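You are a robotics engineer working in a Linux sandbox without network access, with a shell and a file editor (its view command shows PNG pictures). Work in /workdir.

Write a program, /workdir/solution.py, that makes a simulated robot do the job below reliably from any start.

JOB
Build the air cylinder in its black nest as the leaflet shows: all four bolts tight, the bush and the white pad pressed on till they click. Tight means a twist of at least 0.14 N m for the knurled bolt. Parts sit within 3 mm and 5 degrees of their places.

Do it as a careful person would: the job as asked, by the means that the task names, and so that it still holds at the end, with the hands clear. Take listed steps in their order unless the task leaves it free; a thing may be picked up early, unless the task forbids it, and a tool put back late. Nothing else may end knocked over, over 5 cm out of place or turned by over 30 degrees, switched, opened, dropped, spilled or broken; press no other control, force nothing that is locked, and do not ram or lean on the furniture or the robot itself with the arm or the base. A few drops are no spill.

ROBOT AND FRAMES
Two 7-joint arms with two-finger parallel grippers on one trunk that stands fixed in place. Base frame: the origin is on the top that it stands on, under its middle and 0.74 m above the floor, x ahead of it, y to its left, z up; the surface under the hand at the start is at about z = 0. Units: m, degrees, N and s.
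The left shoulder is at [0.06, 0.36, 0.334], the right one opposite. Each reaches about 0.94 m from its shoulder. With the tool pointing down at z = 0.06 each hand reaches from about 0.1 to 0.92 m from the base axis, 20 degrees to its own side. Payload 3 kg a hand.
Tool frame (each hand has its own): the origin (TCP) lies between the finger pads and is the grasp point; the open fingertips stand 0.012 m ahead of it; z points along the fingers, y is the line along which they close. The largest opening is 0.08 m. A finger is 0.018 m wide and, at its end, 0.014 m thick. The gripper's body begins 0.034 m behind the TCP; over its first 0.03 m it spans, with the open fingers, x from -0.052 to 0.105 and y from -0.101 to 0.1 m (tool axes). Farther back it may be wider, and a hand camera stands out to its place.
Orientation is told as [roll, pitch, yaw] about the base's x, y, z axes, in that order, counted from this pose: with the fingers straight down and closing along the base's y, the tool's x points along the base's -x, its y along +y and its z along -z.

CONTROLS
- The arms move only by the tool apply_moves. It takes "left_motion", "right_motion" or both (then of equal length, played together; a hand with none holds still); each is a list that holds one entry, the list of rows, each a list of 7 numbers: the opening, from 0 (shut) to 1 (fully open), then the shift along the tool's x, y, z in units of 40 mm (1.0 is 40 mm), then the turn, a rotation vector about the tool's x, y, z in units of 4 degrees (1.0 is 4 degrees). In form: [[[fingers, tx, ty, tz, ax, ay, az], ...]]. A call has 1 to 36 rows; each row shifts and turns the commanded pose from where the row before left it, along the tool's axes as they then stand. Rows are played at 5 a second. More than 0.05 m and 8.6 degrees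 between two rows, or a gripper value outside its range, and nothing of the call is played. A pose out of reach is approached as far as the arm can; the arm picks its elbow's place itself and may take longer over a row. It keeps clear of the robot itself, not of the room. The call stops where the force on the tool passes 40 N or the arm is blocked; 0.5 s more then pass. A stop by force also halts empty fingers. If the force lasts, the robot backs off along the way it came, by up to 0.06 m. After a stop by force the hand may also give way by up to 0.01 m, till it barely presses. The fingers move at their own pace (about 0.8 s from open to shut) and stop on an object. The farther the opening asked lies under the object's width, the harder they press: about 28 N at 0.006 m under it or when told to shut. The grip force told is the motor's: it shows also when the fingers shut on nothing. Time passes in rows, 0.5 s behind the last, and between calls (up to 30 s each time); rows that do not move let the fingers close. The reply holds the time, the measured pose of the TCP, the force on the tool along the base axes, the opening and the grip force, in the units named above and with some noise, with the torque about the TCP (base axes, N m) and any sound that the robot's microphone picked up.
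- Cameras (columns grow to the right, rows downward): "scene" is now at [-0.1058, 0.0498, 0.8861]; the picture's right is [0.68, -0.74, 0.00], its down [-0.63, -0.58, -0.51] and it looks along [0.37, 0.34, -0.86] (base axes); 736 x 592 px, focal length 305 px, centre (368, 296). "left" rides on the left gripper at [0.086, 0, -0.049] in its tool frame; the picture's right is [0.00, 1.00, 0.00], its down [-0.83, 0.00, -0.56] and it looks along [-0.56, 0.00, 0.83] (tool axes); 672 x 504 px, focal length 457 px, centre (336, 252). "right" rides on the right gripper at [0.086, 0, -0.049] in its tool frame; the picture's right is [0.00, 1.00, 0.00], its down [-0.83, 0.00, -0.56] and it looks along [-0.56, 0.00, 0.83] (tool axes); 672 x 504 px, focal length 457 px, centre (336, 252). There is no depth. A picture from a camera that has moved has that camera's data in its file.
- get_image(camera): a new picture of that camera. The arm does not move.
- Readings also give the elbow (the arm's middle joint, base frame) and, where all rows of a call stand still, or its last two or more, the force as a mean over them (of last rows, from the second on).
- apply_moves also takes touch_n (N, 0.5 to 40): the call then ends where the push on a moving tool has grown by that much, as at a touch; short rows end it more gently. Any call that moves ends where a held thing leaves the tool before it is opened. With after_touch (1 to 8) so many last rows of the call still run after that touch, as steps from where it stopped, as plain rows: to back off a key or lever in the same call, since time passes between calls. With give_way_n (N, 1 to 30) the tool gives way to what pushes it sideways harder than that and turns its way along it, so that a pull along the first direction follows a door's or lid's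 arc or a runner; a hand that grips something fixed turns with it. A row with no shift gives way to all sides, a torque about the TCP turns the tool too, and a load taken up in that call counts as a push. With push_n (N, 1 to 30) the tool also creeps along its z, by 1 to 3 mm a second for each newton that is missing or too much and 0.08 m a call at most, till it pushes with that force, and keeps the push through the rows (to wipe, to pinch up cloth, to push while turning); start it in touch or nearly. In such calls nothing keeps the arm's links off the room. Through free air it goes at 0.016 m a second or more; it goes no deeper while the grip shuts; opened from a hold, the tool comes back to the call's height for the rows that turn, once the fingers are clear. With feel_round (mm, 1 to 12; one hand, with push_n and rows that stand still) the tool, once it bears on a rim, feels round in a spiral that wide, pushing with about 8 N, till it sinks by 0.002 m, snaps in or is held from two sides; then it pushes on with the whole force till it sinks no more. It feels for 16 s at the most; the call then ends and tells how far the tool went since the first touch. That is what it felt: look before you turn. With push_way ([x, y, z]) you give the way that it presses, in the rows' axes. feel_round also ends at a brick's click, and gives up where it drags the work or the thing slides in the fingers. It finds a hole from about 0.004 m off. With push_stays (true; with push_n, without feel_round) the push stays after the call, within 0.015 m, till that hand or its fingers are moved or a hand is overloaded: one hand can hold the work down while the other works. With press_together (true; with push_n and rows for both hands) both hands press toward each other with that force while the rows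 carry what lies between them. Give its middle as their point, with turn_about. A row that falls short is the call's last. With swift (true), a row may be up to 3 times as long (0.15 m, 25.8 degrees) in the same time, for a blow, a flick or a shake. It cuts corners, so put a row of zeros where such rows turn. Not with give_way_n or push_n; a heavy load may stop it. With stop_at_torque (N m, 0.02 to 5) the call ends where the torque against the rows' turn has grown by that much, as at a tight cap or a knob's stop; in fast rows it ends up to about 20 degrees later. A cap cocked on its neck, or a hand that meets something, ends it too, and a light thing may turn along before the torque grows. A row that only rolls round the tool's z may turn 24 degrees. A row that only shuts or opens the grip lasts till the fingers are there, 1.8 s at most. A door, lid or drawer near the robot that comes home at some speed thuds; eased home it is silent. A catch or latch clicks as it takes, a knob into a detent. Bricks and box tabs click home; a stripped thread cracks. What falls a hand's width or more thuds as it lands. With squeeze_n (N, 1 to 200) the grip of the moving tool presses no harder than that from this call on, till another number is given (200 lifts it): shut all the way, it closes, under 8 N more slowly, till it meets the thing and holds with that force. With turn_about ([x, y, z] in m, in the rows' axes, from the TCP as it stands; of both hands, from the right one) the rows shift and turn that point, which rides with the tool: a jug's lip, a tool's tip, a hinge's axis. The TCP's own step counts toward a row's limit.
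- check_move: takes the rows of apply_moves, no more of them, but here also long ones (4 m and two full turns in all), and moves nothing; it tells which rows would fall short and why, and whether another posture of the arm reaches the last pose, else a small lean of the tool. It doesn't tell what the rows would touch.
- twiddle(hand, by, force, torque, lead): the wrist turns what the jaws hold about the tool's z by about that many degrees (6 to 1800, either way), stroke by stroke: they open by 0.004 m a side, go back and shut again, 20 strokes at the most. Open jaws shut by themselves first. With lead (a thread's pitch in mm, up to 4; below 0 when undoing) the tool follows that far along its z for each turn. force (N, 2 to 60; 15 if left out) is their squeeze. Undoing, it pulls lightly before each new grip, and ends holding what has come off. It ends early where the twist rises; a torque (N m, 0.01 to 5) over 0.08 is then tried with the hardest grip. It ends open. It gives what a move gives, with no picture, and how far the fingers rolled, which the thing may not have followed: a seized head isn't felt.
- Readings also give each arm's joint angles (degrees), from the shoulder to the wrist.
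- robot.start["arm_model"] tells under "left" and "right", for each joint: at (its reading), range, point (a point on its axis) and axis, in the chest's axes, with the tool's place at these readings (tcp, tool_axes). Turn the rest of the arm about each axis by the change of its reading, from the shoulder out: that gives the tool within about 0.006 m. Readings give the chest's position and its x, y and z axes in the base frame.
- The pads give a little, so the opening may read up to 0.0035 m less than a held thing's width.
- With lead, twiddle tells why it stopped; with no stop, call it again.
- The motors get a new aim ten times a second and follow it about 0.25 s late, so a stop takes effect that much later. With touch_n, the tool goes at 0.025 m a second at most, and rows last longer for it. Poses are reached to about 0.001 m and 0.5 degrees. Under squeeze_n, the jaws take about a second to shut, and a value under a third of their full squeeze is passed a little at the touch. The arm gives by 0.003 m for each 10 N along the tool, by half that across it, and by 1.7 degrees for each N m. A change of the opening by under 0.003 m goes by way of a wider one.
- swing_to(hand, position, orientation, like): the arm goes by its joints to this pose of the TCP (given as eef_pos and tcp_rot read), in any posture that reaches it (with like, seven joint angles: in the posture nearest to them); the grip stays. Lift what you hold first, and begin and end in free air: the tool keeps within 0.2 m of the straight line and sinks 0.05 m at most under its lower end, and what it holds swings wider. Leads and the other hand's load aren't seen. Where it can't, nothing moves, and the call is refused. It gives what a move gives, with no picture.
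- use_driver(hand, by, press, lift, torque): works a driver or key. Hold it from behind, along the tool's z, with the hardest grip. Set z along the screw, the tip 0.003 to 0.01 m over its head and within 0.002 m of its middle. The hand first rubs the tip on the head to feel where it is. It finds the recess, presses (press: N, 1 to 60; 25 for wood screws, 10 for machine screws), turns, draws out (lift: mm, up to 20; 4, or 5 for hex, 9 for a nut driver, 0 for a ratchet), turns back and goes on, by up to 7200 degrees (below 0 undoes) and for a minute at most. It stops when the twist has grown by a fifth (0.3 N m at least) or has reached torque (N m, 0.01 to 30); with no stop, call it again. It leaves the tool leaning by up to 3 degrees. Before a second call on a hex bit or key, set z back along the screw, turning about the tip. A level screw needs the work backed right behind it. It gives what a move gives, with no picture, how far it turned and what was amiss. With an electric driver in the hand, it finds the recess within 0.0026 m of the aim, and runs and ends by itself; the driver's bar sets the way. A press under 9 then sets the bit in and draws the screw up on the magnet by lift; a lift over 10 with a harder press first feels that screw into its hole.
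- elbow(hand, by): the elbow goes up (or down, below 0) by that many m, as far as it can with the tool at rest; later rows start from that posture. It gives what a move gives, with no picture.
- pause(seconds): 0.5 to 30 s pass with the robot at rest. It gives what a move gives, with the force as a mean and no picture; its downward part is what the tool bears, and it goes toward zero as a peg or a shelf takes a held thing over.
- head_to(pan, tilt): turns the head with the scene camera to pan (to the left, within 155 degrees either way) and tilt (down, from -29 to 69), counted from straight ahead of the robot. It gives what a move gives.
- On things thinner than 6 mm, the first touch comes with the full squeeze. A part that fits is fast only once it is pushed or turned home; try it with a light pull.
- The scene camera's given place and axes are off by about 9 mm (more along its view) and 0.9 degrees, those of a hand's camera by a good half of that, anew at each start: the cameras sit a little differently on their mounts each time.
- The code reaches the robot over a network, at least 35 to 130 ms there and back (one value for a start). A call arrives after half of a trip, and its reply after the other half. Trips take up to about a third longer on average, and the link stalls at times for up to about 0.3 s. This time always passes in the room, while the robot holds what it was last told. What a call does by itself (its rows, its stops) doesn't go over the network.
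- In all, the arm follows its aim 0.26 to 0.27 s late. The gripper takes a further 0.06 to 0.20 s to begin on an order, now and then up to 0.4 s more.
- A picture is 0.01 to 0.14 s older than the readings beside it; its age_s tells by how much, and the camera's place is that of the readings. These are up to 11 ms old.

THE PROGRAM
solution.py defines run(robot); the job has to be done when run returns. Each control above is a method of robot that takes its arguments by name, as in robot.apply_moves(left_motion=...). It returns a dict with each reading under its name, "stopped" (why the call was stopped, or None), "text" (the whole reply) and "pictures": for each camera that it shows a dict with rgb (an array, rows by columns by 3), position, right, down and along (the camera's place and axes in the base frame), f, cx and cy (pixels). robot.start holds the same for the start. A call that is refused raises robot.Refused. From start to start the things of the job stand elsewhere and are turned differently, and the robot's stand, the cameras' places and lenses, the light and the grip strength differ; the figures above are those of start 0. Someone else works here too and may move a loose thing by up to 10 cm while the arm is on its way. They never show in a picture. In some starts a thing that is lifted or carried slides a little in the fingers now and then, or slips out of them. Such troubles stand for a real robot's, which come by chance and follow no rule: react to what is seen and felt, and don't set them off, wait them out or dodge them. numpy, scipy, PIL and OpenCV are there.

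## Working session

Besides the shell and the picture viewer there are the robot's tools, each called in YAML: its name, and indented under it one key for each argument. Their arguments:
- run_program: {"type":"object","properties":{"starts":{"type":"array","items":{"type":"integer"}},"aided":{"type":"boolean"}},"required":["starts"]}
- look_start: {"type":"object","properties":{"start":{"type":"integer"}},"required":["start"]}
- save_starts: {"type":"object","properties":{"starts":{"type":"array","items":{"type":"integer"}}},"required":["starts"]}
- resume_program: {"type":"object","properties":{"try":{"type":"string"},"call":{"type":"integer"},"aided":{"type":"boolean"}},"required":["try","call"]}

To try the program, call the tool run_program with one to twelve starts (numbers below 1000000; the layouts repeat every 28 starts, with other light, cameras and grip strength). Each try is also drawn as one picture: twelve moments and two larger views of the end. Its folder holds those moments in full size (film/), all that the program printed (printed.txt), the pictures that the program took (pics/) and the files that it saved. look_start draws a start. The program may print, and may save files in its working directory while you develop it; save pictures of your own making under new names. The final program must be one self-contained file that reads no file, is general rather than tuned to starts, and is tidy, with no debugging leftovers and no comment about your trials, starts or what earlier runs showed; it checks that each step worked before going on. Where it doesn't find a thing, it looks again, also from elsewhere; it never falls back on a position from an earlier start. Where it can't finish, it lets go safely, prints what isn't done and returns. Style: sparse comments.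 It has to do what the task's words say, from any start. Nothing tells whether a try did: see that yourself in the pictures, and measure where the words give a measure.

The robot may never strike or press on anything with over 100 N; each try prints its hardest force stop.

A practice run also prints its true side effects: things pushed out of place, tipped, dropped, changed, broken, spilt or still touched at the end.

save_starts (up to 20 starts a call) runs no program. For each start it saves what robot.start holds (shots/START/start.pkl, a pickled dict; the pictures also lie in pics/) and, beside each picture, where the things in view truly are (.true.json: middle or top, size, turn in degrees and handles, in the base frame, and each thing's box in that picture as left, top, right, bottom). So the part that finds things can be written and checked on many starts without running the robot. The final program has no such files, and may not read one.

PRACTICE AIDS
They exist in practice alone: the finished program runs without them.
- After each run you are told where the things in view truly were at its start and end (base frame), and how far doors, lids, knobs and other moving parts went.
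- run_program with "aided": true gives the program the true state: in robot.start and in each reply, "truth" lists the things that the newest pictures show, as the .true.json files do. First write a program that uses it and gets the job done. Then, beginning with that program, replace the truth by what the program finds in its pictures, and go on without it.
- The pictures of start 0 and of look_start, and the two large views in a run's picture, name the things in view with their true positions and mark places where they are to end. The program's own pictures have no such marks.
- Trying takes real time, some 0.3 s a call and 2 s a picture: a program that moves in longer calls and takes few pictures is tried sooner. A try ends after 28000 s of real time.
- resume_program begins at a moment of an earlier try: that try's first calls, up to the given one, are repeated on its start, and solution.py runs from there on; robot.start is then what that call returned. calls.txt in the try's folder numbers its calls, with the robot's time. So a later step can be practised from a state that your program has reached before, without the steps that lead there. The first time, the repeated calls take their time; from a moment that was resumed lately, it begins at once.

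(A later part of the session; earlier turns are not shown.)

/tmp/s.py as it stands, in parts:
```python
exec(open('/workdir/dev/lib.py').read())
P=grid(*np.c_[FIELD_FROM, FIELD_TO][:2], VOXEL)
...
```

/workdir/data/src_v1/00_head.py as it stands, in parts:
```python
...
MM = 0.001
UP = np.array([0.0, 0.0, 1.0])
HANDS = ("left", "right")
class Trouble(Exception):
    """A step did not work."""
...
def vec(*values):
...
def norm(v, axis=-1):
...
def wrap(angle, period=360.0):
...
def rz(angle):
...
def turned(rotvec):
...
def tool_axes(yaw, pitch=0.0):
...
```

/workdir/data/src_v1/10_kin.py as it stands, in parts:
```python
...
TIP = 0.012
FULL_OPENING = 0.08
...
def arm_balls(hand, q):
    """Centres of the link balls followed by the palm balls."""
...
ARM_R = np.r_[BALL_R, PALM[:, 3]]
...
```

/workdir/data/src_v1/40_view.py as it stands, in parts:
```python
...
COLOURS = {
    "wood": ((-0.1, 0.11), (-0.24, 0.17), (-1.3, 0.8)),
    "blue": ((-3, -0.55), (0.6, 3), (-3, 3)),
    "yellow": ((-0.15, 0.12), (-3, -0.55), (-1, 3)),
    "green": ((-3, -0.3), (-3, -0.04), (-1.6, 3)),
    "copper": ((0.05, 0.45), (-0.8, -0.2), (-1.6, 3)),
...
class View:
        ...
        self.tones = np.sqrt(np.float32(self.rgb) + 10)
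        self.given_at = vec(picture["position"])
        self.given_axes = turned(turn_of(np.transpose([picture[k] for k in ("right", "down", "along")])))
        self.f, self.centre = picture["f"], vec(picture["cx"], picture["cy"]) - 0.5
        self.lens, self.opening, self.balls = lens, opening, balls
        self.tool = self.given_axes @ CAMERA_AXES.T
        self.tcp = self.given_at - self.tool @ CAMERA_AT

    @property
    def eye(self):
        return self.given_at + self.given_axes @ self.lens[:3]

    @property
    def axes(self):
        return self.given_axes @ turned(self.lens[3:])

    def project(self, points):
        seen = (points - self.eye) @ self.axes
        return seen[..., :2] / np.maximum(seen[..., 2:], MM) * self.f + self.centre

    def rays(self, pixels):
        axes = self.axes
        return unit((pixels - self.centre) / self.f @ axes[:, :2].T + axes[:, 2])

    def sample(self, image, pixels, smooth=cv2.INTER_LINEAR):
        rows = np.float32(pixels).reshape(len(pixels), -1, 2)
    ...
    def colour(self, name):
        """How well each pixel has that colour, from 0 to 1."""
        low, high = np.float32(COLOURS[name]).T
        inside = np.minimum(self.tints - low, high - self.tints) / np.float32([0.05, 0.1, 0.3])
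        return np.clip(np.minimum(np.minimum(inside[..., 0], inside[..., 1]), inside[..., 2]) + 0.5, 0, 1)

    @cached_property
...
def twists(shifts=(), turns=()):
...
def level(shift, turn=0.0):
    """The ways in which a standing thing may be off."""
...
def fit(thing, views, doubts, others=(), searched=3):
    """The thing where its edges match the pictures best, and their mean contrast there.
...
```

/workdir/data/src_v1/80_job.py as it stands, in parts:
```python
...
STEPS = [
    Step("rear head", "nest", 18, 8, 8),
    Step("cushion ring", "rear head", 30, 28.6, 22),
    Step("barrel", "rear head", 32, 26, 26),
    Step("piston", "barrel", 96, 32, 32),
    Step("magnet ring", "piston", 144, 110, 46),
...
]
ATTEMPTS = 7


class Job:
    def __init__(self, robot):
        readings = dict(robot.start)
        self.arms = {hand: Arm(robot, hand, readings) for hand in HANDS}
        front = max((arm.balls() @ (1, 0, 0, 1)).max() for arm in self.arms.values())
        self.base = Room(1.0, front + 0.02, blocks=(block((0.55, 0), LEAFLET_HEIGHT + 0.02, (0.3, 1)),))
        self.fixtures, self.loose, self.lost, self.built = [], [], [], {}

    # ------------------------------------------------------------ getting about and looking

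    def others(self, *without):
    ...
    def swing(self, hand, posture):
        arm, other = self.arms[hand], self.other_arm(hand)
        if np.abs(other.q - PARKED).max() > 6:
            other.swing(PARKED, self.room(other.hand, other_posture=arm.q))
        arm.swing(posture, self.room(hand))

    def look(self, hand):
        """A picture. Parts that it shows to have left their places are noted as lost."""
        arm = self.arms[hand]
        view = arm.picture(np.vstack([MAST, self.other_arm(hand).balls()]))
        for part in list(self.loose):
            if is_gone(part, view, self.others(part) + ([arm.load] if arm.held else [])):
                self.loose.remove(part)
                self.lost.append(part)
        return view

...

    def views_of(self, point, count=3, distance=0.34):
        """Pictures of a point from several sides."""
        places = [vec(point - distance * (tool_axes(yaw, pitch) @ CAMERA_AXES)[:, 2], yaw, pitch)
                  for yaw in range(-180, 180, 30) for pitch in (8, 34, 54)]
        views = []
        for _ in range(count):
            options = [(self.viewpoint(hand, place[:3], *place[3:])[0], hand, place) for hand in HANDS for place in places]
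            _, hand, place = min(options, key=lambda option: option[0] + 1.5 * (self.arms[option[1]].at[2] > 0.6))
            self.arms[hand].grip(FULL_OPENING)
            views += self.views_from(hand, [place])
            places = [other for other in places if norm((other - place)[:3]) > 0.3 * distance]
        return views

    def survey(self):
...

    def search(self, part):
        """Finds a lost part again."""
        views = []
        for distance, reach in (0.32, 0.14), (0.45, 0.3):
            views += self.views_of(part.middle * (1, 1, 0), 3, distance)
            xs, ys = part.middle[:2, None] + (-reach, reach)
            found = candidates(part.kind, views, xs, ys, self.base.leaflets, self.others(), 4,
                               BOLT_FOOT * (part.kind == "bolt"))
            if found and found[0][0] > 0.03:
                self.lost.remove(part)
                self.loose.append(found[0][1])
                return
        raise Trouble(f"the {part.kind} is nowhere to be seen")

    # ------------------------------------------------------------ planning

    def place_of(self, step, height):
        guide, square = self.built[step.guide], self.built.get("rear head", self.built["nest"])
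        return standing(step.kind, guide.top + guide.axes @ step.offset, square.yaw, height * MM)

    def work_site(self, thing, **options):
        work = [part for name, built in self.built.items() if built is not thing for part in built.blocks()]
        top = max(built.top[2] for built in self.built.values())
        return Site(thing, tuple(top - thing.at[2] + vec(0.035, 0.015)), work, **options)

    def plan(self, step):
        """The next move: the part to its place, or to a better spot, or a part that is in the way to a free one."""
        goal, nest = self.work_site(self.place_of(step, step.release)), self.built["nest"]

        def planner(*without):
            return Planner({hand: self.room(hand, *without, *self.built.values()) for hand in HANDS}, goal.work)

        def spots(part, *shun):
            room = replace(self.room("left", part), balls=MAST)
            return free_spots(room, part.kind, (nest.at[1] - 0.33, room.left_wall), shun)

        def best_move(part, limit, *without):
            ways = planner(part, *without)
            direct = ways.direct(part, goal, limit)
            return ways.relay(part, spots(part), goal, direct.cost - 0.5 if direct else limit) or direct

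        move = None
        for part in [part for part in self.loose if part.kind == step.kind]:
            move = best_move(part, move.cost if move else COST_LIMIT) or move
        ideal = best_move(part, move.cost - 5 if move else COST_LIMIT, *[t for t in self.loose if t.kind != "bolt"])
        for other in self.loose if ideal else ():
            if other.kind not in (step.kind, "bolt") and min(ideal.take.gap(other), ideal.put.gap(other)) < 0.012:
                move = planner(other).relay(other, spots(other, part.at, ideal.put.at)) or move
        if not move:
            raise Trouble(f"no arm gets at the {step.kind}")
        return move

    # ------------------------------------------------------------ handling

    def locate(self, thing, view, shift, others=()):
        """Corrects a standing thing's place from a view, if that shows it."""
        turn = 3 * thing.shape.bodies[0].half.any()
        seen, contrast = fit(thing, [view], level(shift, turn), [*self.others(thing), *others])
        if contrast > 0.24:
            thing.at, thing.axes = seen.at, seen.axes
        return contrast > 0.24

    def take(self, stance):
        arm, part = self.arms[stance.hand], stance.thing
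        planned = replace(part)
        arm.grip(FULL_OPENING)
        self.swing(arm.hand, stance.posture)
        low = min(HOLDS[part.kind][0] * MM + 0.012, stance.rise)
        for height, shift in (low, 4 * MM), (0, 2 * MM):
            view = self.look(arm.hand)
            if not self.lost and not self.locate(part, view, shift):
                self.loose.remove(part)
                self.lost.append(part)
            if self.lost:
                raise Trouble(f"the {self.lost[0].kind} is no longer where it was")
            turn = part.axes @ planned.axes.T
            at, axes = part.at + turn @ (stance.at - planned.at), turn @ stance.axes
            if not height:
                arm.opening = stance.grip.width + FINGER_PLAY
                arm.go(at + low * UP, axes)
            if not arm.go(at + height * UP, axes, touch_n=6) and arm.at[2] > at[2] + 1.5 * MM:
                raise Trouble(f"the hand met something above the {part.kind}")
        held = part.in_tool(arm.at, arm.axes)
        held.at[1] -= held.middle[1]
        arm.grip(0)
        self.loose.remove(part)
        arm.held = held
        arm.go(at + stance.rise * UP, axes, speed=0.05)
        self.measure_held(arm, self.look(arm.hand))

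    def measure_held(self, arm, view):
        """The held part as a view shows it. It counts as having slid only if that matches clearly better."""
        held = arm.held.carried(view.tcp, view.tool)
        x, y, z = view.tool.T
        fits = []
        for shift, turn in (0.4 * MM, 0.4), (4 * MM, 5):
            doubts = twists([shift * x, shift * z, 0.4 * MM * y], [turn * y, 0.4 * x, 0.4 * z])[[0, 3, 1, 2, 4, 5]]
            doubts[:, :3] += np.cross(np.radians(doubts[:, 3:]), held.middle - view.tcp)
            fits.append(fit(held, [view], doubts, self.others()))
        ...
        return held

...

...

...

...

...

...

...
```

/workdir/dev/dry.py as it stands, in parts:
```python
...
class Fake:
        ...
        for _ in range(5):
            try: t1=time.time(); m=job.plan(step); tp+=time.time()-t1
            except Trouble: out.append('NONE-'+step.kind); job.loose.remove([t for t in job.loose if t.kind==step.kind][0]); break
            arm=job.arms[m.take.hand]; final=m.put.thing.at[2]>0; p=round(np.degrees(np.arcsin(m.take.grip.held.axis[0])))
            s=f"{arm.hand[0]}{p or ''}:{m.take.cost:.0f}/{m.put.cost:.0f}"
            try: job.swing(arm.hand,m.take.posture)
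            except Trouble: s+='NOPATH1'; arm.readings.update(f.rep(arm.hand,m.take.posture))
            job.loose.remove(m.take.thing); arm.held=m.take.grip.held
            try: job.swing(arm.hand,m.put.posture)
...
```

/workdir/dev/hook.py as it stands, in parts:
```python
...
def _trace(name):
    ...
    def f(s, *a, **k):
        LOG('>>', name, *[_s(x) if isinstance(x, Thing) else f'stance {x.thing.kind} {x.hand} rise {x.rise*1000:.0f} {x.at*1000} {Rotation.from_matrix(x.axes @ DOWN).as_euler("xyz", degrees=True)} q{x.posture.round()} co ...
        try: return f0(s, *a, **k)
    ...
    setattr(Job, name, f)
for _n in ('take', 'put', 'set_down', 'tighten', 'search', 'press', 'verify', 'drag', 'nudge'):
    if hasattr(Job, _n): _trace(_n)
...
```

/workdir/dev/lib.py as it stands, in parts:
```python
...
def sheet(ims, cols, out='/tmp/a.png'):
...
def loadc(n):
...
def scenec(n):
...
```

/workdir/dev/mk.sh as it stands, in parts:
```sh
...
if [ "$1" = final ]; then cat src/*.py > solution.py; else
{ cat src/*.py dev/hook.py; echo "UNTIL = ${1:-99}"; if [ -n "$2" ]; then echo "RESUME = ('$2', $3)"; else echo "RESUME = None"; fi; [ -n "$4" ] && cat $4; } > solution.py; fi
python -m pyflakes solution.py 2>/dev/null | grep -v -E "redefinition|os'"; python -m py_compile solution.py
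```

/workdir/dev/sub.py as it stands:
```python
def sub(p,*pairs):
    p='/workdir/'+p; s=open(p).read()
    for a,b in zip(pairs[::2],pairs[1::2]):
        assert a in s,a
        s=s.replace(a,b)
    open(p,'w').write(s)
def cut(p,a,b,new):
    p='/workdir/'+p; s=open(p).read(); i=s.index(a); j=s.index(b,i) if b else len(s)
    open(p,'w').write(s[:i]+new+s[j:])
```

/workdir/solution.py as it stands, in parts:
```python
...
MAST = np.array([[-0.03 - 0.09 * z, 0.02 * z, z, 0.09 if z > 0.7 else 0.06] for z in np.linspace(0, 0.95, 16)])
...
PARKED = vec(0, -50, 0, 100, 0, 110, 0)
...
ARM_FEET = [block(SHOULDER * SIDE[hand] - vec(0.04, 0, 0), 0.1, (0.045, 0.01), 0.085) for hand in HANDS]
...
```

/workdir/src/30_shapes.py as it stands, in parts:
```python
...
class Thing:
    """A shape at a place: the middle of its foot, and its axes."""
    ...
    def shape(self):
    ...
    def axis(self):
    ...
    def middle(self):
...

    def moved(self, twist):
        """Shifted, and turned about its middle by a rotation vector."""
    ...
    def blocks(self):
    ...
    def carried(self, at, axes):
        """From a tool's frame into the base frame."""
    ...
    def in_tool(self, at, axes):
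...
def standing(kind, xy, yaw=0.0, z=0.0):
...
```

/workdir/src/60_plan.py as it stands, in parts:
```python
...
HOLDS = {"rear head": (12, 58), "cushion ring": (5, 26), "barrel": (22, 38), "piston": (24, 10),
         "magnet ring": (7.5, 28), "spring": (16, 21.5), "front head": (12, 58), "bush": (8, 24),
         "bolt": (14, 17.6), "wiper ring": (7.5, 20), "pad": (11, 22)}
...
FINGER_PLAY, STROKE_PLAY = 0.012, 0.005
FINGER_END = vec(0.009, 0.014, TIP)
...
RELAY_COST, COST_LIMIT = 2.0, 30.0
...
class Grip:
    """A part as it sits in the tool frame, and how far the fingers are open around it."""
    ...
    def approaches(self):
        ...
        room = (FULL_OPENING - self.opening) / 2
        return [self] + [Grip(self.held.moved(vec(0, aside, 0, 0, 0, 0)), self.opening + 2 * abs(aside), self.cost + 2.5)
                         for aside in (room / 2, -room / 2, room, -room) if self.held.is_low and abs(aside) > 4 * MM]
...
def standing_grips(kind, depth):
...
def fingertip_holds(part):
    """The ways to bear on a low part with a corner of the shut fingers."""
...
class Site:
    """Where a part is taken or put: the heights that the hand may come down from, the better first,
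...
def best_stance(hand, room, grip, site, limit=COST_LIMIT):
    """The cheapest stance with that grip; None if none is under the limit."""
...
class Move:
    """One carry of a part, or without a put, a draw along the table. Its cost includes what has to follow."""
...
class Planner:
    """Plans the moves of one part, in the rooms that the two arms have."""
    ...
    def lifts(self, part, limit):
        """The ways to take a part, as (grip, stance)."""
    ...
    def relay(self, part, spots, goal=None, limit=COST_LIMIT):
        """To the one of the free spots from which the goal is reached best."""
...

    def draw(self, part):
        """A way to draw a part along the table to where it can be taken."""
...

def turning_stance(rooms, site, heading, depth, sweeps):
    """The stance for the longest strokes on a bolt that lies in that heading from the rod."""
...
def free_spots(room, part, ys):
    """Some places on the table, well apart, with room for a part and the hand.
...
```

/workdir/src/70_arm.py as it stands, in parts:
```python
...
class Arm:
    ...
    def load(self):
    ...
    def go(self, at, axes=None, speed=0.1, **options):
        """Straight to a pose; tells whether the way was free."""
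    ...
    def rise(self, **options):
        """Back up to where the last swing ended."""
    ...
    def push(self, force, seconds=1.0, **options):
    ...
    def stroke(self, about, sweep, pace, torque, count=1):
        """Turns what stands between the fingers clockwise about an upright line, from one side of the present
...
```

```bash
cd /workdir; cat > /tmp/p.py <<'E'
exec(open('/workdir/dev/sub.py').read())
J='src/80_job.py'
sub('src/40_view.py','''    "wood": ((-0.1, 0.11), (-0.24, 0.17), (-1.3, 0.8)),
''','''    "wood": [((-0.1, 0.11), (-0.24, 0.17), (-1.3, 0.8)), ((0, 0.18), (-0.42, 0), (-1.4, -0.35))],
''','''        low, high = np.float32(COLOURS[name]).T
        inside = np.minimum(self.tints - low, high - self.tints) / np.float32([0.05, 0.1, 0.3])
        return np.clip(np.minimum(np.minimum(inside[..., 0], inside[..., 1]), inside[..., 2]) + 0.5, 0, 1)
''','''        shares = []
        for low, high in np.float32(COLOURS[name]).reshape(-1, 3, 2).swapaxes(1, 2):
            inside = np.minimum(self.tints - low, high - self.tints) / np.float32([0.05, 0.1, 0.3])
            shares.append(np.minimum(np.minimum(inside[..., 0], inside[..., 1]), inside[..., 2]))
        return np.clip(np.max(shares, 0) + 0.5, 0, 1)
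''')
sub(J,'''    @property
    def offset(self):''','''    @property
    def falls(self):
        return self.release > self.seat

    @property
    def clicks(self):
        return self.kind in ("bush", "pad")

    @property
    def offset(self):''',
'''ATTEMPTS = 7
''','''ATTEMPTS = 12
SEEN = 0.24

# A bolt's foot when it is home, its turn on the way there, and twists in N m: to run it down, then to tighten it.
BOLT_HOME, BOLT_TURN = 18 * MM, 2160
RUN_DOWN_TWIST, TIGHT_TWISTS = 0.1, (0.21, 0.21, 0.19, 0.17, 0.16, 0.15, 0.15)
''','''        self.fixtures, self.loose, self.lost, self.built = [], [], [], {}
''','''        self.fixtures, self.loose, self.lost, self.built = [], [], [], {}
        self.reachable, self.taken = set(), None
''','''    def views_of(self, point, count=3, distance=0.34):''','''    def views_of(self, point, count, distance, pitches=(8, 34, 54)):''','for pitch in (8, 34, 54)]','for pitch in pitches]',
'''        if np.abs(other.q - PARKED).max() > 6:
            other.swing(PARKED, self.room(other.hand, other_posture=arm.q))
        arm.swing(posture, self.room(hand))
''','''        if np.abs(other.q - PARKED).max() > 6:
            other.swing(PARKED, self.room(other.hand, other_posture=arm.q))
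        arm.swing(posture, self.room(hand))

    def miss(self, part):
        self.loose.remove(part)
        self.lost.append(part)
''','''                self.loose.remove(part)
                self.lost.append(part)
        return view''','''                self.miss(part)
        return view''')
cut(J,'    # ------------------------------------------------------------ planning',None,'''    # ------------------------------------------------------------ planning

    def place_of(self, step, height):
        guide, square = self.built[step.guide], self.built.get("rear head", self.built["nest"])
        return standing(step.kind, guide.top + guide.axes @ step.offset, square.yaw, height * MM)

    def work(self, *without):
        return [part for built in self.built.values() if built not in without for part in built.blocks()]

    def goal(self, step):
        top = max(built.top[2] for built in self.built.values())
        return Site(self.place_of(step, step.release), tuple(top - step.release * MM + vec(0.035, 0.015)), self.work())

    def planner(self, *without):
        return Planner({hand: self.room(hand, *without, *self.built.values()) for hand in HANDS}, self.work())

    def movable(self):
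        return [part for part in self.loose if part.kind != "bolt"]

    def spots(self, part):
        room = replace(self.room("left", part), balls=MAST)
        return free_spots(room, part, (self.built["nest"].at[1] - 0.33, room.left_wall))

    def forestall(self, step):
        """A move that takes a later part away from the nest before the growing work shuts it in."""
        nest = self.built["nest"]
        for part in set(self.movable()) - self.reachable:
            earlier = itertools.takewhile(lambda other: other.kind != part.kind, STEPS)
            work = [standing(other.kind, nest.at + other.offset, nest.yaw, other.seat * MM) for other in earlier]
            then = Planner(self.planner(*self.movable()).rooms, [b for thing in (nest, *work) for b in thing.blocks()])
            if part.kind == step.kind or norm(part.at - nest.at) > 0.15 or any(then.lifts(part, 7)):
                self.reachable.add(part)
            elif move := self.planner(part).relay(part, [spot for spot in self.spots(part) if any(then.lifts(spot, 3))]):
                return move
        return None

    def plan(self, step):
        """The next move: the part to its place, or to a better spot, or a part that is in the way to a free one."""
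        goal, parts = self.goal(step), [part for part in self.loose if part.kind == step.kind]

        def best_move(part, limit, *without):
            ways = self.planner(part, *without)
            direct = ways.direct(part, goal, limit) if part.tilt < 20 or part.kind in ("bolt", "bush") else None
            spots = [] if part.kind == "bolt" else self.spots(part)
            return ways.relay(part, spots, goal, direct.cost - 0.5 if direct else limit) or direct

        move = None
        for part in parts:
            move = best_move(part, move.cost if move else COST_LIMIT) or move
        part = move.take.site.thing if move else parts[0]
        ideal = best_move(part, move.cost - 6 if move else COST_LIMIT, *self.movable())

        def gap(thing):
            return min(ideal.take.gap(thing), ideal.put.gap(thing))

        for other in self.movable() if ideal else ():
            if other is not part and gap(other) < 0.012:
                move = self.planner(other).relay(other, [spot for spot in self.spots(other) if gap(spot) > 0.025]) or move
        move = move or self.planner(part).draw(part)
        if not move:
            raise Trouble(f"no arm gets at the {step.kind}")
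        return move

    def plan_held(self, arm, step, give_up):
        """A stance for a part that is still in the hand: at its place if it is to go there, else at a free spot."""
        ways, grip = self.planner(), Grip(arm.held, arm.width + FINGER_PLAY)
        spots = [self.taken] if arm.held.kind == "bolt" else self.spots(self.taken)
        choices = [[self.goal(step)] * (arm.held.kind == step.kind), [ways.site(spot) for spot in spots]]
        for sites in choices[::-1 if give_up else 1]:
            best = None
            for site in sites:
                best = ways.stance(arm.hand, grip, site, best.cost if best else COST_LIMIT) or best
            if best:
                return best
        raise Trouble(f"there is no place for the {arm.held.kind}")

    # ------------------------------------------------------------ handling

    def locate(self, thing, view, shift, others=()):
        """Corrects a resting thing's place from a view; tells whether that shows it."""
        turn = min(0.1 / thing.size, 6) * bool(thing.symmetry)
        seen, contrast = fit(thing, [view], level(shift, turn), [*self.others(thing), *others])
        if contrast > SEEN:
            thing.at, thing.axes = seen.at, seen.axes
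        return contrast > SEEN

    def approach(self, stance):
        """Brings the fingers down around a loose part, aiming by sight."""
        arm, part = self.arms[stance.hand], stance.site.thing
        planned, low = replace(part), min(HOLDS[part.kind][0] * MM + 0.012, stance.rise)
        arm.grip(FULL_OPENING)
        self.swing(arm.hand, stance.posture)
        for height, shift in (low, 4 * MM), (0, 2 * MM):
            view = self.look(arm.hand)
            if part in self.loose and not self.locate(part, view, shift) and arm.opening:
                self.miss(part)
            if self.lost:
                raise Trouble(f"the {self.lost[0].kind} is no longer where it was")
            turn = part.axes @ planned.axes.T
            at, axes = part.at + turn @ (stance.at - planned.at), turn @ stance.axes
            arm.opening = stance.grip.opening
            arm.go(vec(at[:2], arm.aim[2]), axes)
            if not arm.go(at + height * UP, axes, touch_n=4) and arm.at[2] > at[2] + 2 * MM:
                self.miss(part)
                raise Trouble(f"the hand met something above the {part.kind}")
        return arm, part

    def take(self, stance):
        arm, part = self.approach(stance)
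        held = part.in_tool(arm.at, arm.axes)
        held.at[1] -= held.middle[1]
        arm.grip(0)
        if abs(arm.width + MM - HOLDS[part.kind][1] * MM) > 3 * MM:
            self.miss(part)
            raise Trouble(f"the fingers did not get the {part.kind}")
        self.loose.remove(part)
        self.taken, arm.held, arm.held_width = part, held, arm.width
        arm.rise(speed=0.05)
        self.measure_held(arm, self.look(arm.hand))

    def draw(self, stance):
        arm, part = self.approach(stance)
        arm.push(4)
        arm.go(arm.aim + stance.site.slide, speed=0.02, push_n=4, push_way=(-arm.aim_axes[2]).tolist())
        part.at = part.at + stance.site.slide
        self.miss(part)
        arm.rise()

    def measure_held(self, arm, view):
        """The held part as a view shows it. It counts as having slid only if that matches clearly better."""
        held = arm.held.carried(view.tcp, view.tool)
        x, y, z = view.tool.T
        fits = []
        for shift, turn, handicap in (0.4 * MM, 0.4, 0), (4 * MM, 5, 0.08), (9 * MM, 16, 0.14):
            doubts = twists([shift * x, shift * z, 0.4 * MM * y], [turn * y, 0.4 * x, 0.4 * z])[[0, 3, 1, 2, 4, 5]]
            doubts[:, :3] += np.cross(np.radians(doubts[:, 3:]), held.middle - view.tcp)
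            seen, contrast = fit(held, [view], doubts, self.others())
            fits.append((contrast - handicap * (2 if held.kind == "spring" else 1), seen))
        held = max(fits, key=lambda pair: pair[0])[1]
        arm.held = held.in_tool(view.tcp, view.tool)
        return held

    def pose_for(self, stance, goal):
        """The tool pose, near the present one, that has the held part at a goal."""
        arm = self.arms[stance.hand]
        if norm(arm.held.middle - stance.grip.held.middle) > 6 * MM or arm.held.axis @ stance.grip.held.axis < 0.997:
            raise Trouble(f"the {goal.kind} has slid in the fingers")
        held = arm.held.carried(arm.aim, arm.aim_axes)
        upright = Rotation.align_vectors(goal.axis, held.axis)[0].as_matrix()
        yaw = Thing(goal.kind, held.at, upright @ held.axes).yaw
        axes = rz(wrap(goal.yaw - yaw, 90) * goal.shape.is_square) @ upright @ arm.aim_axes
        return goal.at - axes @ arm.held.at, axes

    def let_go(self, arm):
        arm.held = None
        arm.grip(arm.width + 0.008)

    def set_down(self, stance):
        arm, spot = self.arms[stance.hand], stance.site.thing
        self.swing(arm.hand, stance.posture)
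        self.measure_held(arm, self.look(arm.hand))
        at, axes = self.pose_for(stance, spot)
        arm.go(vec(at[:2], arm.aim[2]), axes)
        if not arm.go(at + 8 * MM * UP, axes, touch_n=4):
            raise Trouble(f"the {spot.kind} met something above the table")
        arm.go(at - 6 * MM * UP, axes, speed=0.01, touch_n=3)
        self.let_go(arm)
        self.loose.append(spot)
        arm.rise()
        arm.grip(FULL_OPENING)
        view = self.look(arm.hand)
        if spot in self.loose and (spot.tilt or not self.locate(spot, view, 4 * MM)):
            self.miss(spot)

    def insert(self, step, stance):
        """Aims the held part by sight and lowers it to where it is let go."""
        arm = self.arms[stance.hand]
        self.swing(arm.hand, stance.posture)
        for above in (8, 4):
            view = self.look(arm.hand)
            self.locate(self.built[step.guide], view, 2 * MM, [self.measure_held(arm, view)])
            at, axes = self.pose_for(stance, self.place_of(step, step.meets + above))
            arm.go(vec(at[:2], max(arm.aim[2], at[2])), axes)
            if not arm.go(at, axes, touch_n=5):
                raise Trouble(f"the {step.name} met something above its place")
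        arm.clicked = False
        for _ in range(4):
            arm.go(arm.aim + ((step.release - 5 * (not step.falls)) * MM - arm.load.at[2]) * UP, speed=0.02, touch_n=6)
            if arm.clicked or arm.load.at[2] < (step.release + (5 if step.clicks else 2.2)) * MM:
                return arm
            self.measure_held(arm, self.look(arm.hand))
            if arm.load.tilt > 4 or norm((arm.load.at - self.place_of(step, 0).at)[:2]) > 4 * MM:
                break
            arm.push(10, feel_round=3)
        raise Trouble(f"the {step.name} does not go in")

    def press(self, arm, step):
        """Presses a part that has just been let go home with the fingertips' lowest edge."""
        edge = vec(FINGER_END[0] * np.clip(-20 * arm.aim_axes[2, 0], -1, 1), 0, TIP)
        at = self.place_of(step, step.seat).top - arm.aim_axes @ edge
        arm.go(vec(arm.aim[:2], at[2] + 0.018))
        arm.grip(0.013 if step.kind == "bush" else 0)
        arm.go(at + 0.015 * UP)
        arm.go(at - 5 * MM * UP, speed=0.015, touch_n=4)
        for force in (15, 25, 30) if step.clicks else (5,):
            if not arm.clicked:
                arm.push(force)
        return arm.at[2] < at[2] + 2 * MM

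    def put(self, step, stance):
        arm = self.insert(step, stance)
        for force in (10, 18) if step.clicks and not arm.clicked else () if step.falls else (10,):
            arm.push(force)
        if step.kind == "cushion ring":
            arm.go(arm.aim + 0.7 * MM * UP)
        self.let_go(arm)
        part = self.place_of(step, step.seat)
        self.lost.append(part)
        home = self.press(arm, step) if step.kind == "cushion ring" or step.clicks and not arm.clicked else True
        arm.rise()
        arm.grip(FULL_OPENING)
        if step.kind in ("magnet ring", "spring"):
            views = self.views_of(part.top, 1, 0.3 - part.top[2], (34,))
            fit(part, views, level(2 * MM), self.others())
        elif not home or not self.locate(part, self.look(arm.hand), 1.5 * MM):
            raise Trouble(f"the {step.name} is not seen in its place")
        self.lost.remove(part)
        self.built[step.name] = part

    # ------------------------------------------------------------ the bolts

    def reach_bolt(self, step, depth, sweeps):
        """Brings the open fingers around a bolt's head."""
        bolt = self.built[step.name]
        site = Site(standing("bolt", bolt.at, 0, BOLT_HOME), (0.04, 0.028), self.work(bolt))
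        heading = self.built["front head"].yaw + np.degrees(np.arctan2(step.offset[1], step.offset[0]))
        stance = turning_stance(self.planner().rooms, site, heading, depth, sweeps)
        if not stance:
            raise Trouble(f"no arm can turn the {step.name}")
        arm = self.arms[stance.hand]
        arm.grip(FULL_OPENING)
        self.swing(arm.hand, stance.posture)
        if not self.locate(bolt, self.look(arm.hand), 1.5 * MM):
            raise Trouble(f"the {step.name} is not seen in its place")
        at = stance.at + (bolt.at - site.thing.at) * (1, 1, 0)
        arm.grip(stance.grip.opening)
        if not arm.go(at, stance.axes, touch_n=5):
            raise Trouble(f"the hand met something above the {step.name}")
        return arm, bolt, stance.site.sweep

    def run_down(self, step, short=0):
        """Screws a bolt in till it bears, or till it is so many degrees short of that."""
        arm, bolt, sweep = self.reach_bolt(step, 9 * MM, (50, 40, 30, 20))
        stops = 0
        while (left := BOLT_TURN - self.turned[step.name]) > (short + 2 * sweep if short else -720):
            count = 3 if left - short > 6 * sweep + 100 else 1
            angle, stopped = arm.stroke(bolt.at, sweep, 25, RUN_DOWN_TWIST, count)
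            self.turned[step.name] += angle
            bolt.at[2] = BOLT_HOME + max(left - angle, 0) / 360 * MM
            stops += stopped
            if stopped and (left < 400 or stops > 2):
                break
        arm.rise()

    def tighten(self, step):
        """Tells how far the bolt turned before it took the full twist."""
        arm, bolt, sweep = self.reach_bolt(step, 13 * MM, (20,))
        total = 0
        for twist in TIGHT_TWISTS:
            angle, stopped = arm.stroke(bolt.at, sweep, 2.5, twist)
            total += angle
            if stopped:
                arm.rise()
                return total
        raise Trouble(f"the {step.name} does not get tight")

    def fasten(self, bolts):
        """Crosswise, with the first bolt held back so that the head stays level; then round till none yields."""
        self.turned = {step.name: 0 for step in bolts}
        self.persist(self.run_down, bolts[0], 60)
        for step in (*bolts[1:], bolts[0]):
            self.persist(self.run_down, step)
        for _ in range(5):
            if max(self.persist(self.tighten, step) for step in bolts) < 12:
                return

    # ------------------------------------------------------------ the steps

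    def retreat(self):
        """After a mishap the hand goes back up. It leaves behind what it has lost, or what has stuck fast."""
        for arm in self.arms.values():
            with suppress(Dropped):
                if arm.held and arm.width > arm.held_width - 3.5 * MM and arm.rise(touch_n=10):
                    continue
            if arm.held:
                self.lost.append(arm.load)
            if not arm.opening:
                self.let_go(arm)
            arm.rise()

    def persist(self, action, *arguments):
        for attempt in range(ATTEMPTS):
            try:
                return action(*arguments)
            except Trouble as trouble:
                print(f"{trouble}")
                self.retreat()
                if attempt == ATTEMPTS - 1:
                    raise

    def advance(self, step):
        """Makes one move toward having the step's part in place."""
        holder = next((arm for arm in self.arms.values() if arm.held), None)
        if holder:
            self.retries += 1
            stance = self.plan_held(holder, step, self.retries > 3)
        else:
            while self.lost:
                self.search(self.lost[0])
            move, self.retries = self.forestall(step) or self.plan(step), 0
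            if not move.put:
                return self.draw(move.take)
            self.take(move.take)
            stance = move.put
        if stance.site.thing.at[2] == step.release * MM:
            self.put(step, stance)
        else:
            self.set_down(stance)

    def do(self, step):
        for _ in range(ATTEMPTS):
            if step.name not in self.built:
                self.persist(self.advance, step)
        if step.name not in self.built:
            raise Trouble(f"the {step.name} cannot be brought to its place")
        if step.corner == 3:
            self.fasten([other for other in STEPS if other.kind == "bolt"])

    def finish(self):
        for arm in self.arms.values():
            with suppress(Trouble):
                if arm.held:
                    self.set_down(self.plan_held(arm, STEPS[0], True))
                self.swing(arm.hand, PARKED)


def run(robot):
    job = Job(robot)
    job.survey()
    try:
        for step in STEPS:
            job.do(step)
    except Trouble as trouble:
        print(f"Not finished: {trouble}")
    job.finish()
''')
sub('dev/hook.py','x.thing.kind','x.site.thing.kind',"'tighten', 'search', 'press', 'verify', 'drag', 'nudge'","'tighten', 'search', 'press', 'run_down', 'draw'","cost {x.cost:.1f}'","cost {x.cost:.1f} held {x.grip.held.middle*1000}'")
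sub('dev/dry.py','m.put.thing','m.put.site.thing','m.take.thing','m.take.site.thing','m=job.plan(step)','m=job.forestall(step) or job.plan(step)',"            arm=job.arms[m.take.hand];","""            if not m.put: out.append(f'DRAW-{step.kind}{m.take.site.slide*1000}{m.take.hand[0]}{m.take.cost:.0f}'); m.take.site.thing.at+=m.take.site.slide; continue
            arm=job.arms[m.take.hand];""","""{p or ''}:""","""{p or ''}{'A'*(m.take.grip is not m.put.grip)}{'X'*(m.put.grip.cost>1.15+abs(p)/40-.2*(p==0))}:""","arm.held=m.take.grip.held","arm.held=m.put.grip.held")
sub('dev/dry.py',"'X'*(m.put.grip.cost>1.15+abs(p)/40-.2*(p==0))","'X'*int(m.put.grip.cost>1.15+abs(p)/40-.2*(p==0))")
E
python /tmp/p.py; dev/mk.sh; export OMP_NUM_THREADS=1; (timeout 570 python dev/dry.py 8 3 4 6 7 11 > /tmp/d1.txt 2>&1 &  timeout 570 python dev/dry.py 12 13 14 16 20 26 > /tmp/d2.txt 2>&1; wait); cat /tmp/d1.txt /tmp/d2.txt
```

```text
8 r12:2/1 NONE-cushion ring r:0/0 l12:1/1 l-18:3/1 r:0/1 r30:2/2 r6:1/1 r:0/0 r:0/0 r:0/0 r:0/0 r:0/0 r12:1/1 swings 101 cpu 18 81
3 l24:3/2 l-6:3/4 l-24:4/1 l42:2/2 NONE-magnet ring l-24:1/2 r-18:1/2 r-24:2/1 r-6:1/1 r:0/1 r:0/0 r-6:1/1 r-12:1/1 r:0/0 swings 113 cpu 46 114
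4 DRAW-rear head[-30.   -51.96   0.  ]l3 l18:5/2 r-6:2/1 r:0/0 l24:1/1 l30:2/1 r:0/1 r-12:1/2 l-24:7/1 r-6:1/1 r:0/1 r:0/0 r-6:1/1 r:0/0 r-12:1/1 swings 152 cpu 62 6
6 l30:2/4 [cush l-12:6/1] r:0/0 r-30:2/1 l-24:2/1 l-18:2/2 l42:2/2 l30X:3/2 r-18:2/1 r-6:1/1 r:0/1 r:0/0 r-6:1/1 l24:2/1 r:2/0 swings 199 cpu 65 10
7 l18:1/2 l-6:3/3 l-18:1/1 l-12:1/2 l6:1/2 l18:2/2 r-24:1/2 r-24:1/1 l12:1/1 r-18:1/1 l12:1/1 l18:1/1 l-12:5/2 l24A:4/1 swings 188 cpu 62 10
11 l18:4/2 [cush r36AX:9/4] r:0/0 l36:5/1 l30:1/1 l18:1/2 r:0/1 l30:2/2 r:0/0 r-6:1/1 r:0/1 r:0/0 r-6:1/1 r-12:2/1 r:0/0 swings 171 cpu 76 3
12 l-12:4/3 [cush r-24A:9/2] r:1/0 r12:1/1 r-12:1/1 r-18:2/1 l-30:3/2 r-12:1/3 r6:1/1 r:0/0 r:0/0 r:0/0 r:0/0 r:1/0 r:1/0 swings 149 cpu 83 5
13 r24:2/1 r-6:1/0 l24:1/1 r-18:1/1 l42A:10/2 l48:3/2 r12:1/2 r6:1/1 r:0/0 r:0/0 r:0/0 r:0/0 r:0/0 r:1/0 swings 147 cpu 92 7
14 [pist l:0/0] l30A:6/3 rA:6/0 r:0/0 r:1/0 r-24X:5/2 r12:1/1 r-12:1/3 r:1/0 r:0/0 r:0/0 r:0/0 r:0/0 r:0/0 r12:1/1 swings 105 cpu 68 2
16 l12:2/2 l:5/4 r-30:2/1 r:0/0 l42A:11/2 r-12:1/1 r30:2/2 r:0/0 r:0/0 r:0/0 r:0/0 r:0/0 l30:3/1 r:0/0 swings 178 cpu 101 7
20 l:0/3 l6:4/2 l-18:2/1 l18:2/1 l12A:5/2 l18:1/2 l42:2/2 r-24:1/1 l12:1/1 r-18:1/1 l12:1/1 l18:1/1 l30:2/1 l12:2/1 swings 159 cpu 67 10
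26 [magn r36:3/1] r-6:4/1 r:1/0 l12:1/1 r-48:3/2 r:0/0 r-6:1/1 r30:2/2 r-6:1/1 r:0/0 r:0/0 r:0/0 r:0/0 r:0/0 r18:1/1 swings 115 cpu 47 3
```

```bash
cd /workdir; export OMP_NUM_THREADS=1; python dev/clut.py; python /tmp/s.py | grep -v "^  " | cut -c1-200; cat dev/hard.py; timeout 300 python dev/dry.py 3 4 & cat > /tmp/h.py <<'E'
exec(open('/workdir/dev/lib.py').read())
base,T=scenec(8); base.left_wall+=.005; part=[t for t in T if t.kind=='cushion ring'][0]
rooms={h:replace(base,blocks=[],balls=np.vstack([MAST,np.c_[arm_balls(HANDS[h=='left'],PARKED),ARM_R+.01]])) for h in HANDS}
P=Planner(rooms,T[0].blocks())
for OWN_GAP,ARM_GAP in (.02,.012),(.01,.012),(.01,.005):
  for op in (0,.08):
    out=[]
    for pitch, roll in itertools.product(range(-48, 49, 8), (8, -8, 16, -16, 22, -22,30,-30,38,-38)):
        axes = tool_axes(0, pitch) @ turned(vec(roll, 0, 0))
        g=Grip(part.in_tool(part.top + axes @ ((FINGER_END+vec(0,op/2,0)) * np.sign(axes[2])), axes), op, 0)
        for h in HANDS:
            if s:=best_stance(h,rooms[h],g,P.site(part)): out.append((round(s.cost,1),h,pitch,roll,round(Thing('pad',s.at,s.axes).yaw),s.posture.round().tolist()))
    print(OWN_GAP,ARM_GAP,op,len(out),sorted(out)[:3],flush=True)
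E
python /tmp/h.py; wait
```

```text
0.5278956890106201
11 0.69 1 [[0.51, 0.64, 0.01]]
17 0.59 1 [[0.53, 0.54, 0.25]]
exec(open('/workdir/dev/lib.py').read())
n,k=[(8,'cushion ring'),(16,'magnet ring')][int(sys.argv[1])]
base,T=scene(n); t=[t for t in T if t.kind==k][0]; base.left_wall=round(base.left_wall*20)/20-.001; print(n,t.at*1000,base.left_wall)
for roll in (0,3,-3,8,-8,16,-16,30,-30,45,-45):
  res=[]
  for h in HANDS:
    room=replace(base,blocks=[],balls=np.vstack([MAST,np.c_[arm_balls(HANDS[h=='left'],PARKED),ARM_R]]))
    balls=hand_balls(h,HOLDS[k][1]*MM+.008)
    for yaw in np.arange(0,360,5):
        for pitch in range(-66,67,4):
            R=tool_axes(yaw,pitch)@turned([roll,0,0]); p=t.at+UP*.008-R[:,2]*.008
            c=placed(balls,p,R); g=min(room.gap(c,balls[:,3]),(c[:16,2]-balls[:16,3]).min())
            if g<.002: continue
            q=postures(h,p,R,3.); q=q[joint_room(q)>2]
            if not len(q): continue
            s=room.spare(h,q); i=s.argmax()
            res.append((-min(g-.012,s[i]),h[0],round(wrap(yaw)),pitch,'hand',round(g*1000),'spare',round(s[i]*1000),'own',round(own_gap(arm_balls(h,q[i]))*1000),q[i].round().astype(int).tolist()))
  print(roll,len(res),sorted(res)[0][1:] if res else '')
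0.02 0.012 0 0 []
0.02 0.012 0.08 0 []
0.01 0.012 0 0 []
0.01 0.012 0.08 0 []
0.01 0.005 0 0 []
0.01 0.005 0.08 0 []
3 l24:3/2 l:1/4 l-24:4/1 l42:2/2 [magn l6:2/1] l24:1/1 l-24:1/2 r-18:1/2 r-24:2/1 r-6:1/1 r:0/1 r:0/0 r-6:1/1 r-12:1/1 r:0/0 swings 127 cpu 65 6
4 l-18:4/6 r-6:2/1 r:0/0 l24:1/1 l30:2/1 r:0/1 r-12:1/2 l-24:7/1 r-6:1/1 r:0/1 r:0/0 r-6:1/1 r:0/0 r-12:1/1 swings 163 cpu 44 6
```

```bash
cd /workdir; export OMP_NUM_THREADS=1; sed -i 's/(c\[:16,2\]-balls\[:16,3\])/(c[:-72,2]-balls[:-72,3])/; s/(0,3,-3,8,-8,16,-16,30,-30,45,-45)/(0,8,-8,16,-16,22,-22,26,-26)/' dev/hard.py; python dev/hard.py 0; cat > /tmp/v.py <<'E'
exec(open('/workdir/dev/lib.py').read())
st, views, lenses, things, tl = loadc(8)
sheet([np.uint8(255*(v.rgb/255)**.7) for v in views[:2]],2)
E
python /tmp/v.py
```

```text
8 [141.02 498.43   0.  ] 0.549
0 26 ('l', 105, -14, 'hand', 9, 'spare', -24, 'own', -4, [-151, -30, 139, 171, 158, 13, -62])
8 11 ('l', -100, 42, 'hand', 3, 'spare', -43, 'own', -23, [67, 53, -40, 168, -151, 7, 88])
-8 44 ('l', 100, -10, 'hand', 4, 'spare', -9, 'own', 11, [25, 29, -33, 170, 135, 9, -41])
16 13 ('l', -110, 42, 'hand', 2, 'spare', -41, 'own', -21, [69, 55, -39, 167, -150, 5, 82])
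-16 58 ('l', 100, -14, 'hand', 6, 'spare', -6, 'own', 14, [14, 31, -19, 167, 125, -3, -26])
22 4 ('l', 85, -10, 'hand', 3, 'spare', -63, 'own', -43, [3, -44, -143, 172, -158, 16, 97])
-22 37 ('l', 95, -14, 'hand', 5, 'spare', -4, 'own', 16, [3, 34, -13, 160, 139, -12, -50])
26 2 ('l', 100, -2, 'hand', 2, 'spare', -48, 'own', -28, [1, -46, -146, 171, -154, 13, 106])
-26 3 ('l', 80, -2, 'hand', 2, 'spare', -19, 'own', 1, [-21, 32, 6, 160, 125, -19, -59])
```

View /tmp/a.png

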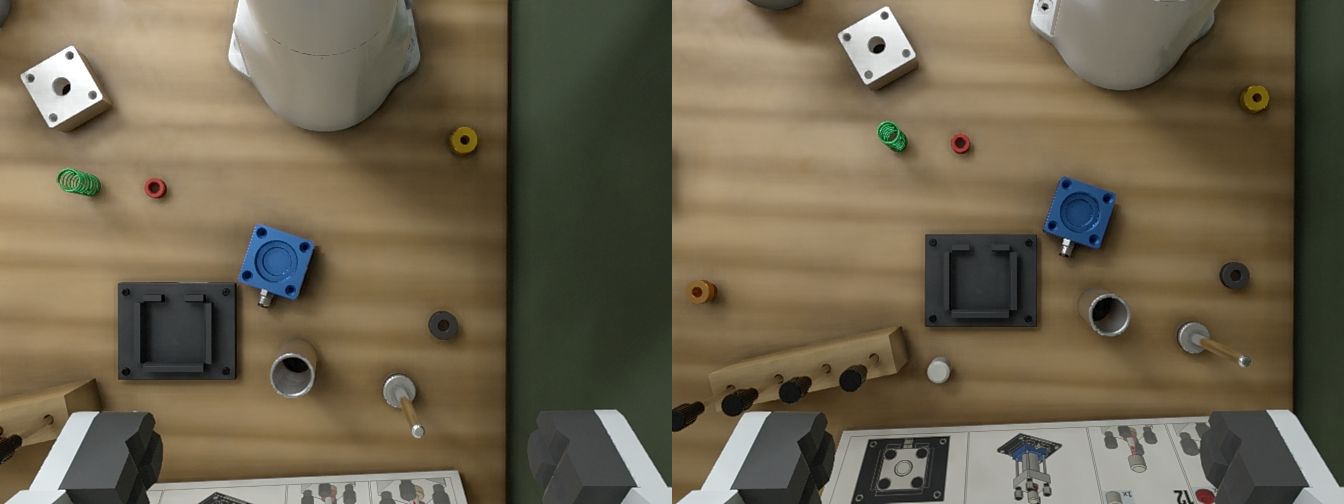

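```bash
cd /workdir; cat > /tmp/p.py <<'E'
exec(open('/workdir/dev/sub.py').read())
J='src/80_job.py'
cut('src/60_plan.py','    def draw(self, part):','def turning_stance','''    def slides(self, part):
        """Short ways along the table to where a part can be taken."""
        floor = replace(self.rooms["left"], blocks=(*self.rooms["left"].blocks, *self.work, *ARM_FEET))
        slides = [length * rz(angle)[0] for length in (0.1, 0.06, 0.03) for angle in range(0, 360, 20)]
        gaps = [floor.gap(np.linspace(0, slide, 9)[:, None] + vec(part.middle[:2], MM), 0) for slide in slides]
        for gap, slide in sorted(zip(gaps, slides), key=lambda pair: 0.2 * norm(pair[1]) - min(pair[0][-1], 0.07))[:16]:
            if gap.min() >= min(gap[0], part.shape.radius + 5 * MM) and any(self.lifts(part.shifted(slide), 7)):
                yield slide

    def draw(self, part, slide):
        best, site = None, replace(self.site(part), spins=range(0, 360, 15), slide=slide)
        for hold, hand in itertools.product(fingertip_holds(part), HANDS):
            best = best_stance(hand, self.rooms[hand], hold, site, best.cost if best else 8) or best
        return best and Move(best)


''')
sub('src/60_plan.py','self.held.moved(vec(0, aside, 0, 0, 0, 0))','self.held.shifted(vec(0, aside, 0))')
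sub('src/30_shapes.py','''    def moved(self, twist):''','''    def shifted(self, shift):
        return replace(self, at=self.at + shift)

    def moved(self, twist):''')
sub(J,'''        move = move or self.planner(part).draw(part)
        if not move:
            raise Trouble(f"no arm gets at the {step.kind}")
        return move
''','''        return move or self.extricate(part)

    def extricate(self, part):
        """A move that draws a part out of a tight place: with a fingertip, or with a bolt in its hole."""
        ways = self.planner(part)
        bolts = [bolt for bolt in self.loose if bolt.kind == "bolt" and bolt.tilt < 20]
        for slide in itertools.islice(ways.slides(part), 4):
            move = ways.draw(part, slide)
            for bolt in bolts if not move and part.shape.hollows and part.tilt < 20 else ():
                hook = replace(ways.site(standing("bolt", part.at, 0, part.top[2] - 7 * MM)), slide=slide)
                move = self.planner(part, bolt).direct(bolt, hook, move.cost if move else COST_LIMIT) or move
            if move:
                return move
        raise Trouble(f"no arm gets at the {part.kind}")
''','''        part.at = part.at + stance.site.slide
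        self.miss(part)
        arm.rise()
''','''        part.at = part.at + stance.site.slide
        self.miss(part)
        arm.rise()

    def hook(self, stance):
        arm, bolt = self.arms[stance.hand], stance.site.thing
        part = min(self.loose, key=lambda thing: norm(thing.at - bolt.at))
        self.swing(arm.hand, stance.posture)
        for height in (0.02, 0):
            view = self.look(arm.hand)
            if not self.locate(part, view, 4 * MM, [self.measure_held(arm, view)]):
                self.miss(part)
                raise Trouble(f"the {part.kind} is no longer where it was")
            at, axes = self.pose_for(stance, standing("bolt", part.at, 0, bolt.at[2] + height))
            arm.go(vec(at[:2], arm.aim[2]), axes)
            arm.go(at, axes, touch_n=3)
        part.at = part.at + stance.site.slide
        self.miss(part)
        arm.go(at + stance.site.slide, axes, touch_n=5)
        arm.rise()
''','''        self.loose.remove(part)
        self.lost.append(part)

''','''        if part in self.loose:
            self.loose.remove(part)
            self.lost.append(part)

''','if part in self.loose and not self.locate(part, view, shift)','if not self.locate(part, view, shift)',
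'''        view = self.look(arm.hand)
        if spot in self.loose and (spot.tilt or not self.locate(spot, view, 4 * MM)):
''','''        if spot.tilt or not self.locate(spot, self.look(arm.hand), 4 * MM):
''','''            self.put(step, stance)
        else:''','''            self.put(step, stance)
        elif any(stance.site.slide):
            self.hook(stance)
        else:''','self.search(self.lost[0])\n','''self.search(self.lost[0], step)
            if step.name in self.built:
                return None
''','''    def search(self, part):
        """Finds a lost part again."""''','''    def search(self, part, step):
        """Finds a lost part again."""''','''            xs, ys = part.middle''','''            seated, contrast = fit(self.place_of(step, step.seat), views, level(1.5 * MM), self.others())
            if part.kind == step.kind and contrast > 0.3:
                self.lost.remove(part)
                self.built[step.name] = seated
                return
            xs, ys = part.middle''')
sub('dev/hook.py',"'run_down', 'draw'","'run_down', 'draw', 'hook'")
sub('dev/dry.py',"            arm=job.arms[m.take.hand];","""            if any(m.put.site.slide): out.append(f'HOOK-{step.kind}{m.put.site.slide*1000}{m.take.hand[0]}{m.take.cost:.0f}/{m.put.cost:.0f}'); min(job.loose,key=lambda t:norm(t.at-m.put.site.thing.at)).at+=m.put.site.slide; continue
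            arm=job.arms[m.take.hand];""")
E
python /tmp/p.py; dev/mk.sh; export OMP_NUM_THREADS=1; cat > /tmp/t.py <<'E'
exec(open('/workdir/dev/dry.py').read().split('for n in map')[0])
for n in (0,3,8,9,12,19):
    base,T=scenec(n); base.left_wall+=.005; f=Fake(); job=Job(f); job.base=base; job.built={'nest':T[0]}; job.fixtures=[T[-1]]; job.loose=[t for t in T if t.kind in('pad','wiper ring')]
    for s in STEPS[:12]: job.built[s.name]=job.place_of(s,s.seat)
    out=[]; t0=time.time()
    for depth,sw in (.009,(50,40,30,20)),(.013,(20,)):
      for step in STEPS[8:12]:
        bolt=job.built[step.name]
        site = Site(standing("bolt", bolt.at, 0, BOLT_HOME), (0.04, 0.028), job.work(bolt))
        st=turning_stance(job.planner().rooms,site,np.degrees(np.arctan2(step.offset[1], step.offset[0])),depth,sw); bolt.at[2]=.018
        out.append(st and f"{st.hand[0]}{round(np.degrees(np.arcsin(st.grip.held.axis[0])))}:{st.site.sweep}/{st.cost:.1f}")
    print(n,*out,round(time.time()-t0),flush=True)
E
timeout 500 python dev/dry.py 8 & python /tmp/t.py; wait
```

```text
0 l12:40/5.6 l24:30/8.1 l0:50/6.4 l0:50/8.6 l12:20/7.5 l24:20/9.4 l18:20/8.5 l24:20/10.4 14
3 r6:40/4.6 r0:40/3.8 r0:50/2.9 r0:50/3.5 r6:20/6.7 r0:20/6.0 r0:20/5.6 r0:20/6.2 2
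8 r0:40/3.1 r0:40/3.1 r0:50/2.9 r0:50/2.9 r0:20/5.3 r0:20/5.3 r0:20/5.5 r0:20/5.6 2
9 r0:40/3.0 r0:40/3.0 r0:50/2.9 r0:50/3.0 r0:20/5.3 r0:20/5.3 r0:20/5.5 r0:20/5.6 2
12 r0:40/3.0 r0:40/3.0 r0:50/2.9 r0:50/3.1 r0:20/5.3 r0:20/5.3 r0:20/5.5 r0:20/5.6 2
19 r0:40/3.6 r0:50/3.7 r0:50/3.0 r0:50/4.2 r0:20/5.8 r0:20/6.0 r0:20/5.6 r0:20/6.8 2
8 r12:2/1 NONE-cushion ring r:0/0 l12:1/1 l-18:3/1 r:0/1 r30:2/2 r6:1/1 r:0/0 r:0/0 r:0/0 r:0/0 r:0/0 r12:1/1 swings 101 cpu 17 209
```

```bash
cd /workdir; export OMP_NUM_THREADS=1; cat > /tmp/t.py <<'E'
exec(open('/workdir/dev/dry.py').read().split('for n in map')[0])
base,T=scenec(8); base.left_wall+=.005; f=Fake(); job=Job(f); job.base=base; job.built={'nest':T[0]}; job.fixtures=[T[-1]]; job.loose=[t for t in T[1:-1] if t.kind!='rear head']
job.built['rear head']=job.place_of(STEPS[0],8)
part=[t for t in T if t.kind=='cushion ring'][0]; ways=job.planner(part)
for d in (.06,0),(.1,0),(.09,-.035),(.14,-.04),(.1,-.1):
    t0=time.time(); L=[s.cost for g,s in ways.lifts(part.shifted(vec(d,0)),12)]; L2=[s.cost for g,s in job.planner(*job.movable()).lifts(part.shifted(vec(d,0)),12)]; print(d,min(L,default=None),min(L2,default=None),round(time.time()-t0),end=' ')
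    for w in ways,job.planner(*job.movable()):
        hook = replace(ways.site(standing("bolt", part.at, 0, part.top[2] - 7 * MM)), slide=vec(d,0), rises=(.07,.03))
        print([(h[0],round(np.degrees(np.arcsin(g.held.axis[0]))),round(s.cost)) for g in standing_grips('bolt',.014) for h in HANDS if (s:=best_stance(h,w.rooms[h],g,hook))],end=' ')
    print()
E
python /tmp/t.py
```

```text
(0.06, 0) 7.857643916049523 7.857643916049523 16 [] [] 
(0.1, 0) 4.437727108086467 4.437727108086467 15 [] [] 
(0.09, -0.035) 4.6550928408103545 4.565684217065285 30 [] [] 
(0.14, -0.04) 2.077319293783821 1.79153155921285 18 [] [] 
(0.1, -0.1) 2.7152882358161152 1.3904726673355872 41 [] [] 
```

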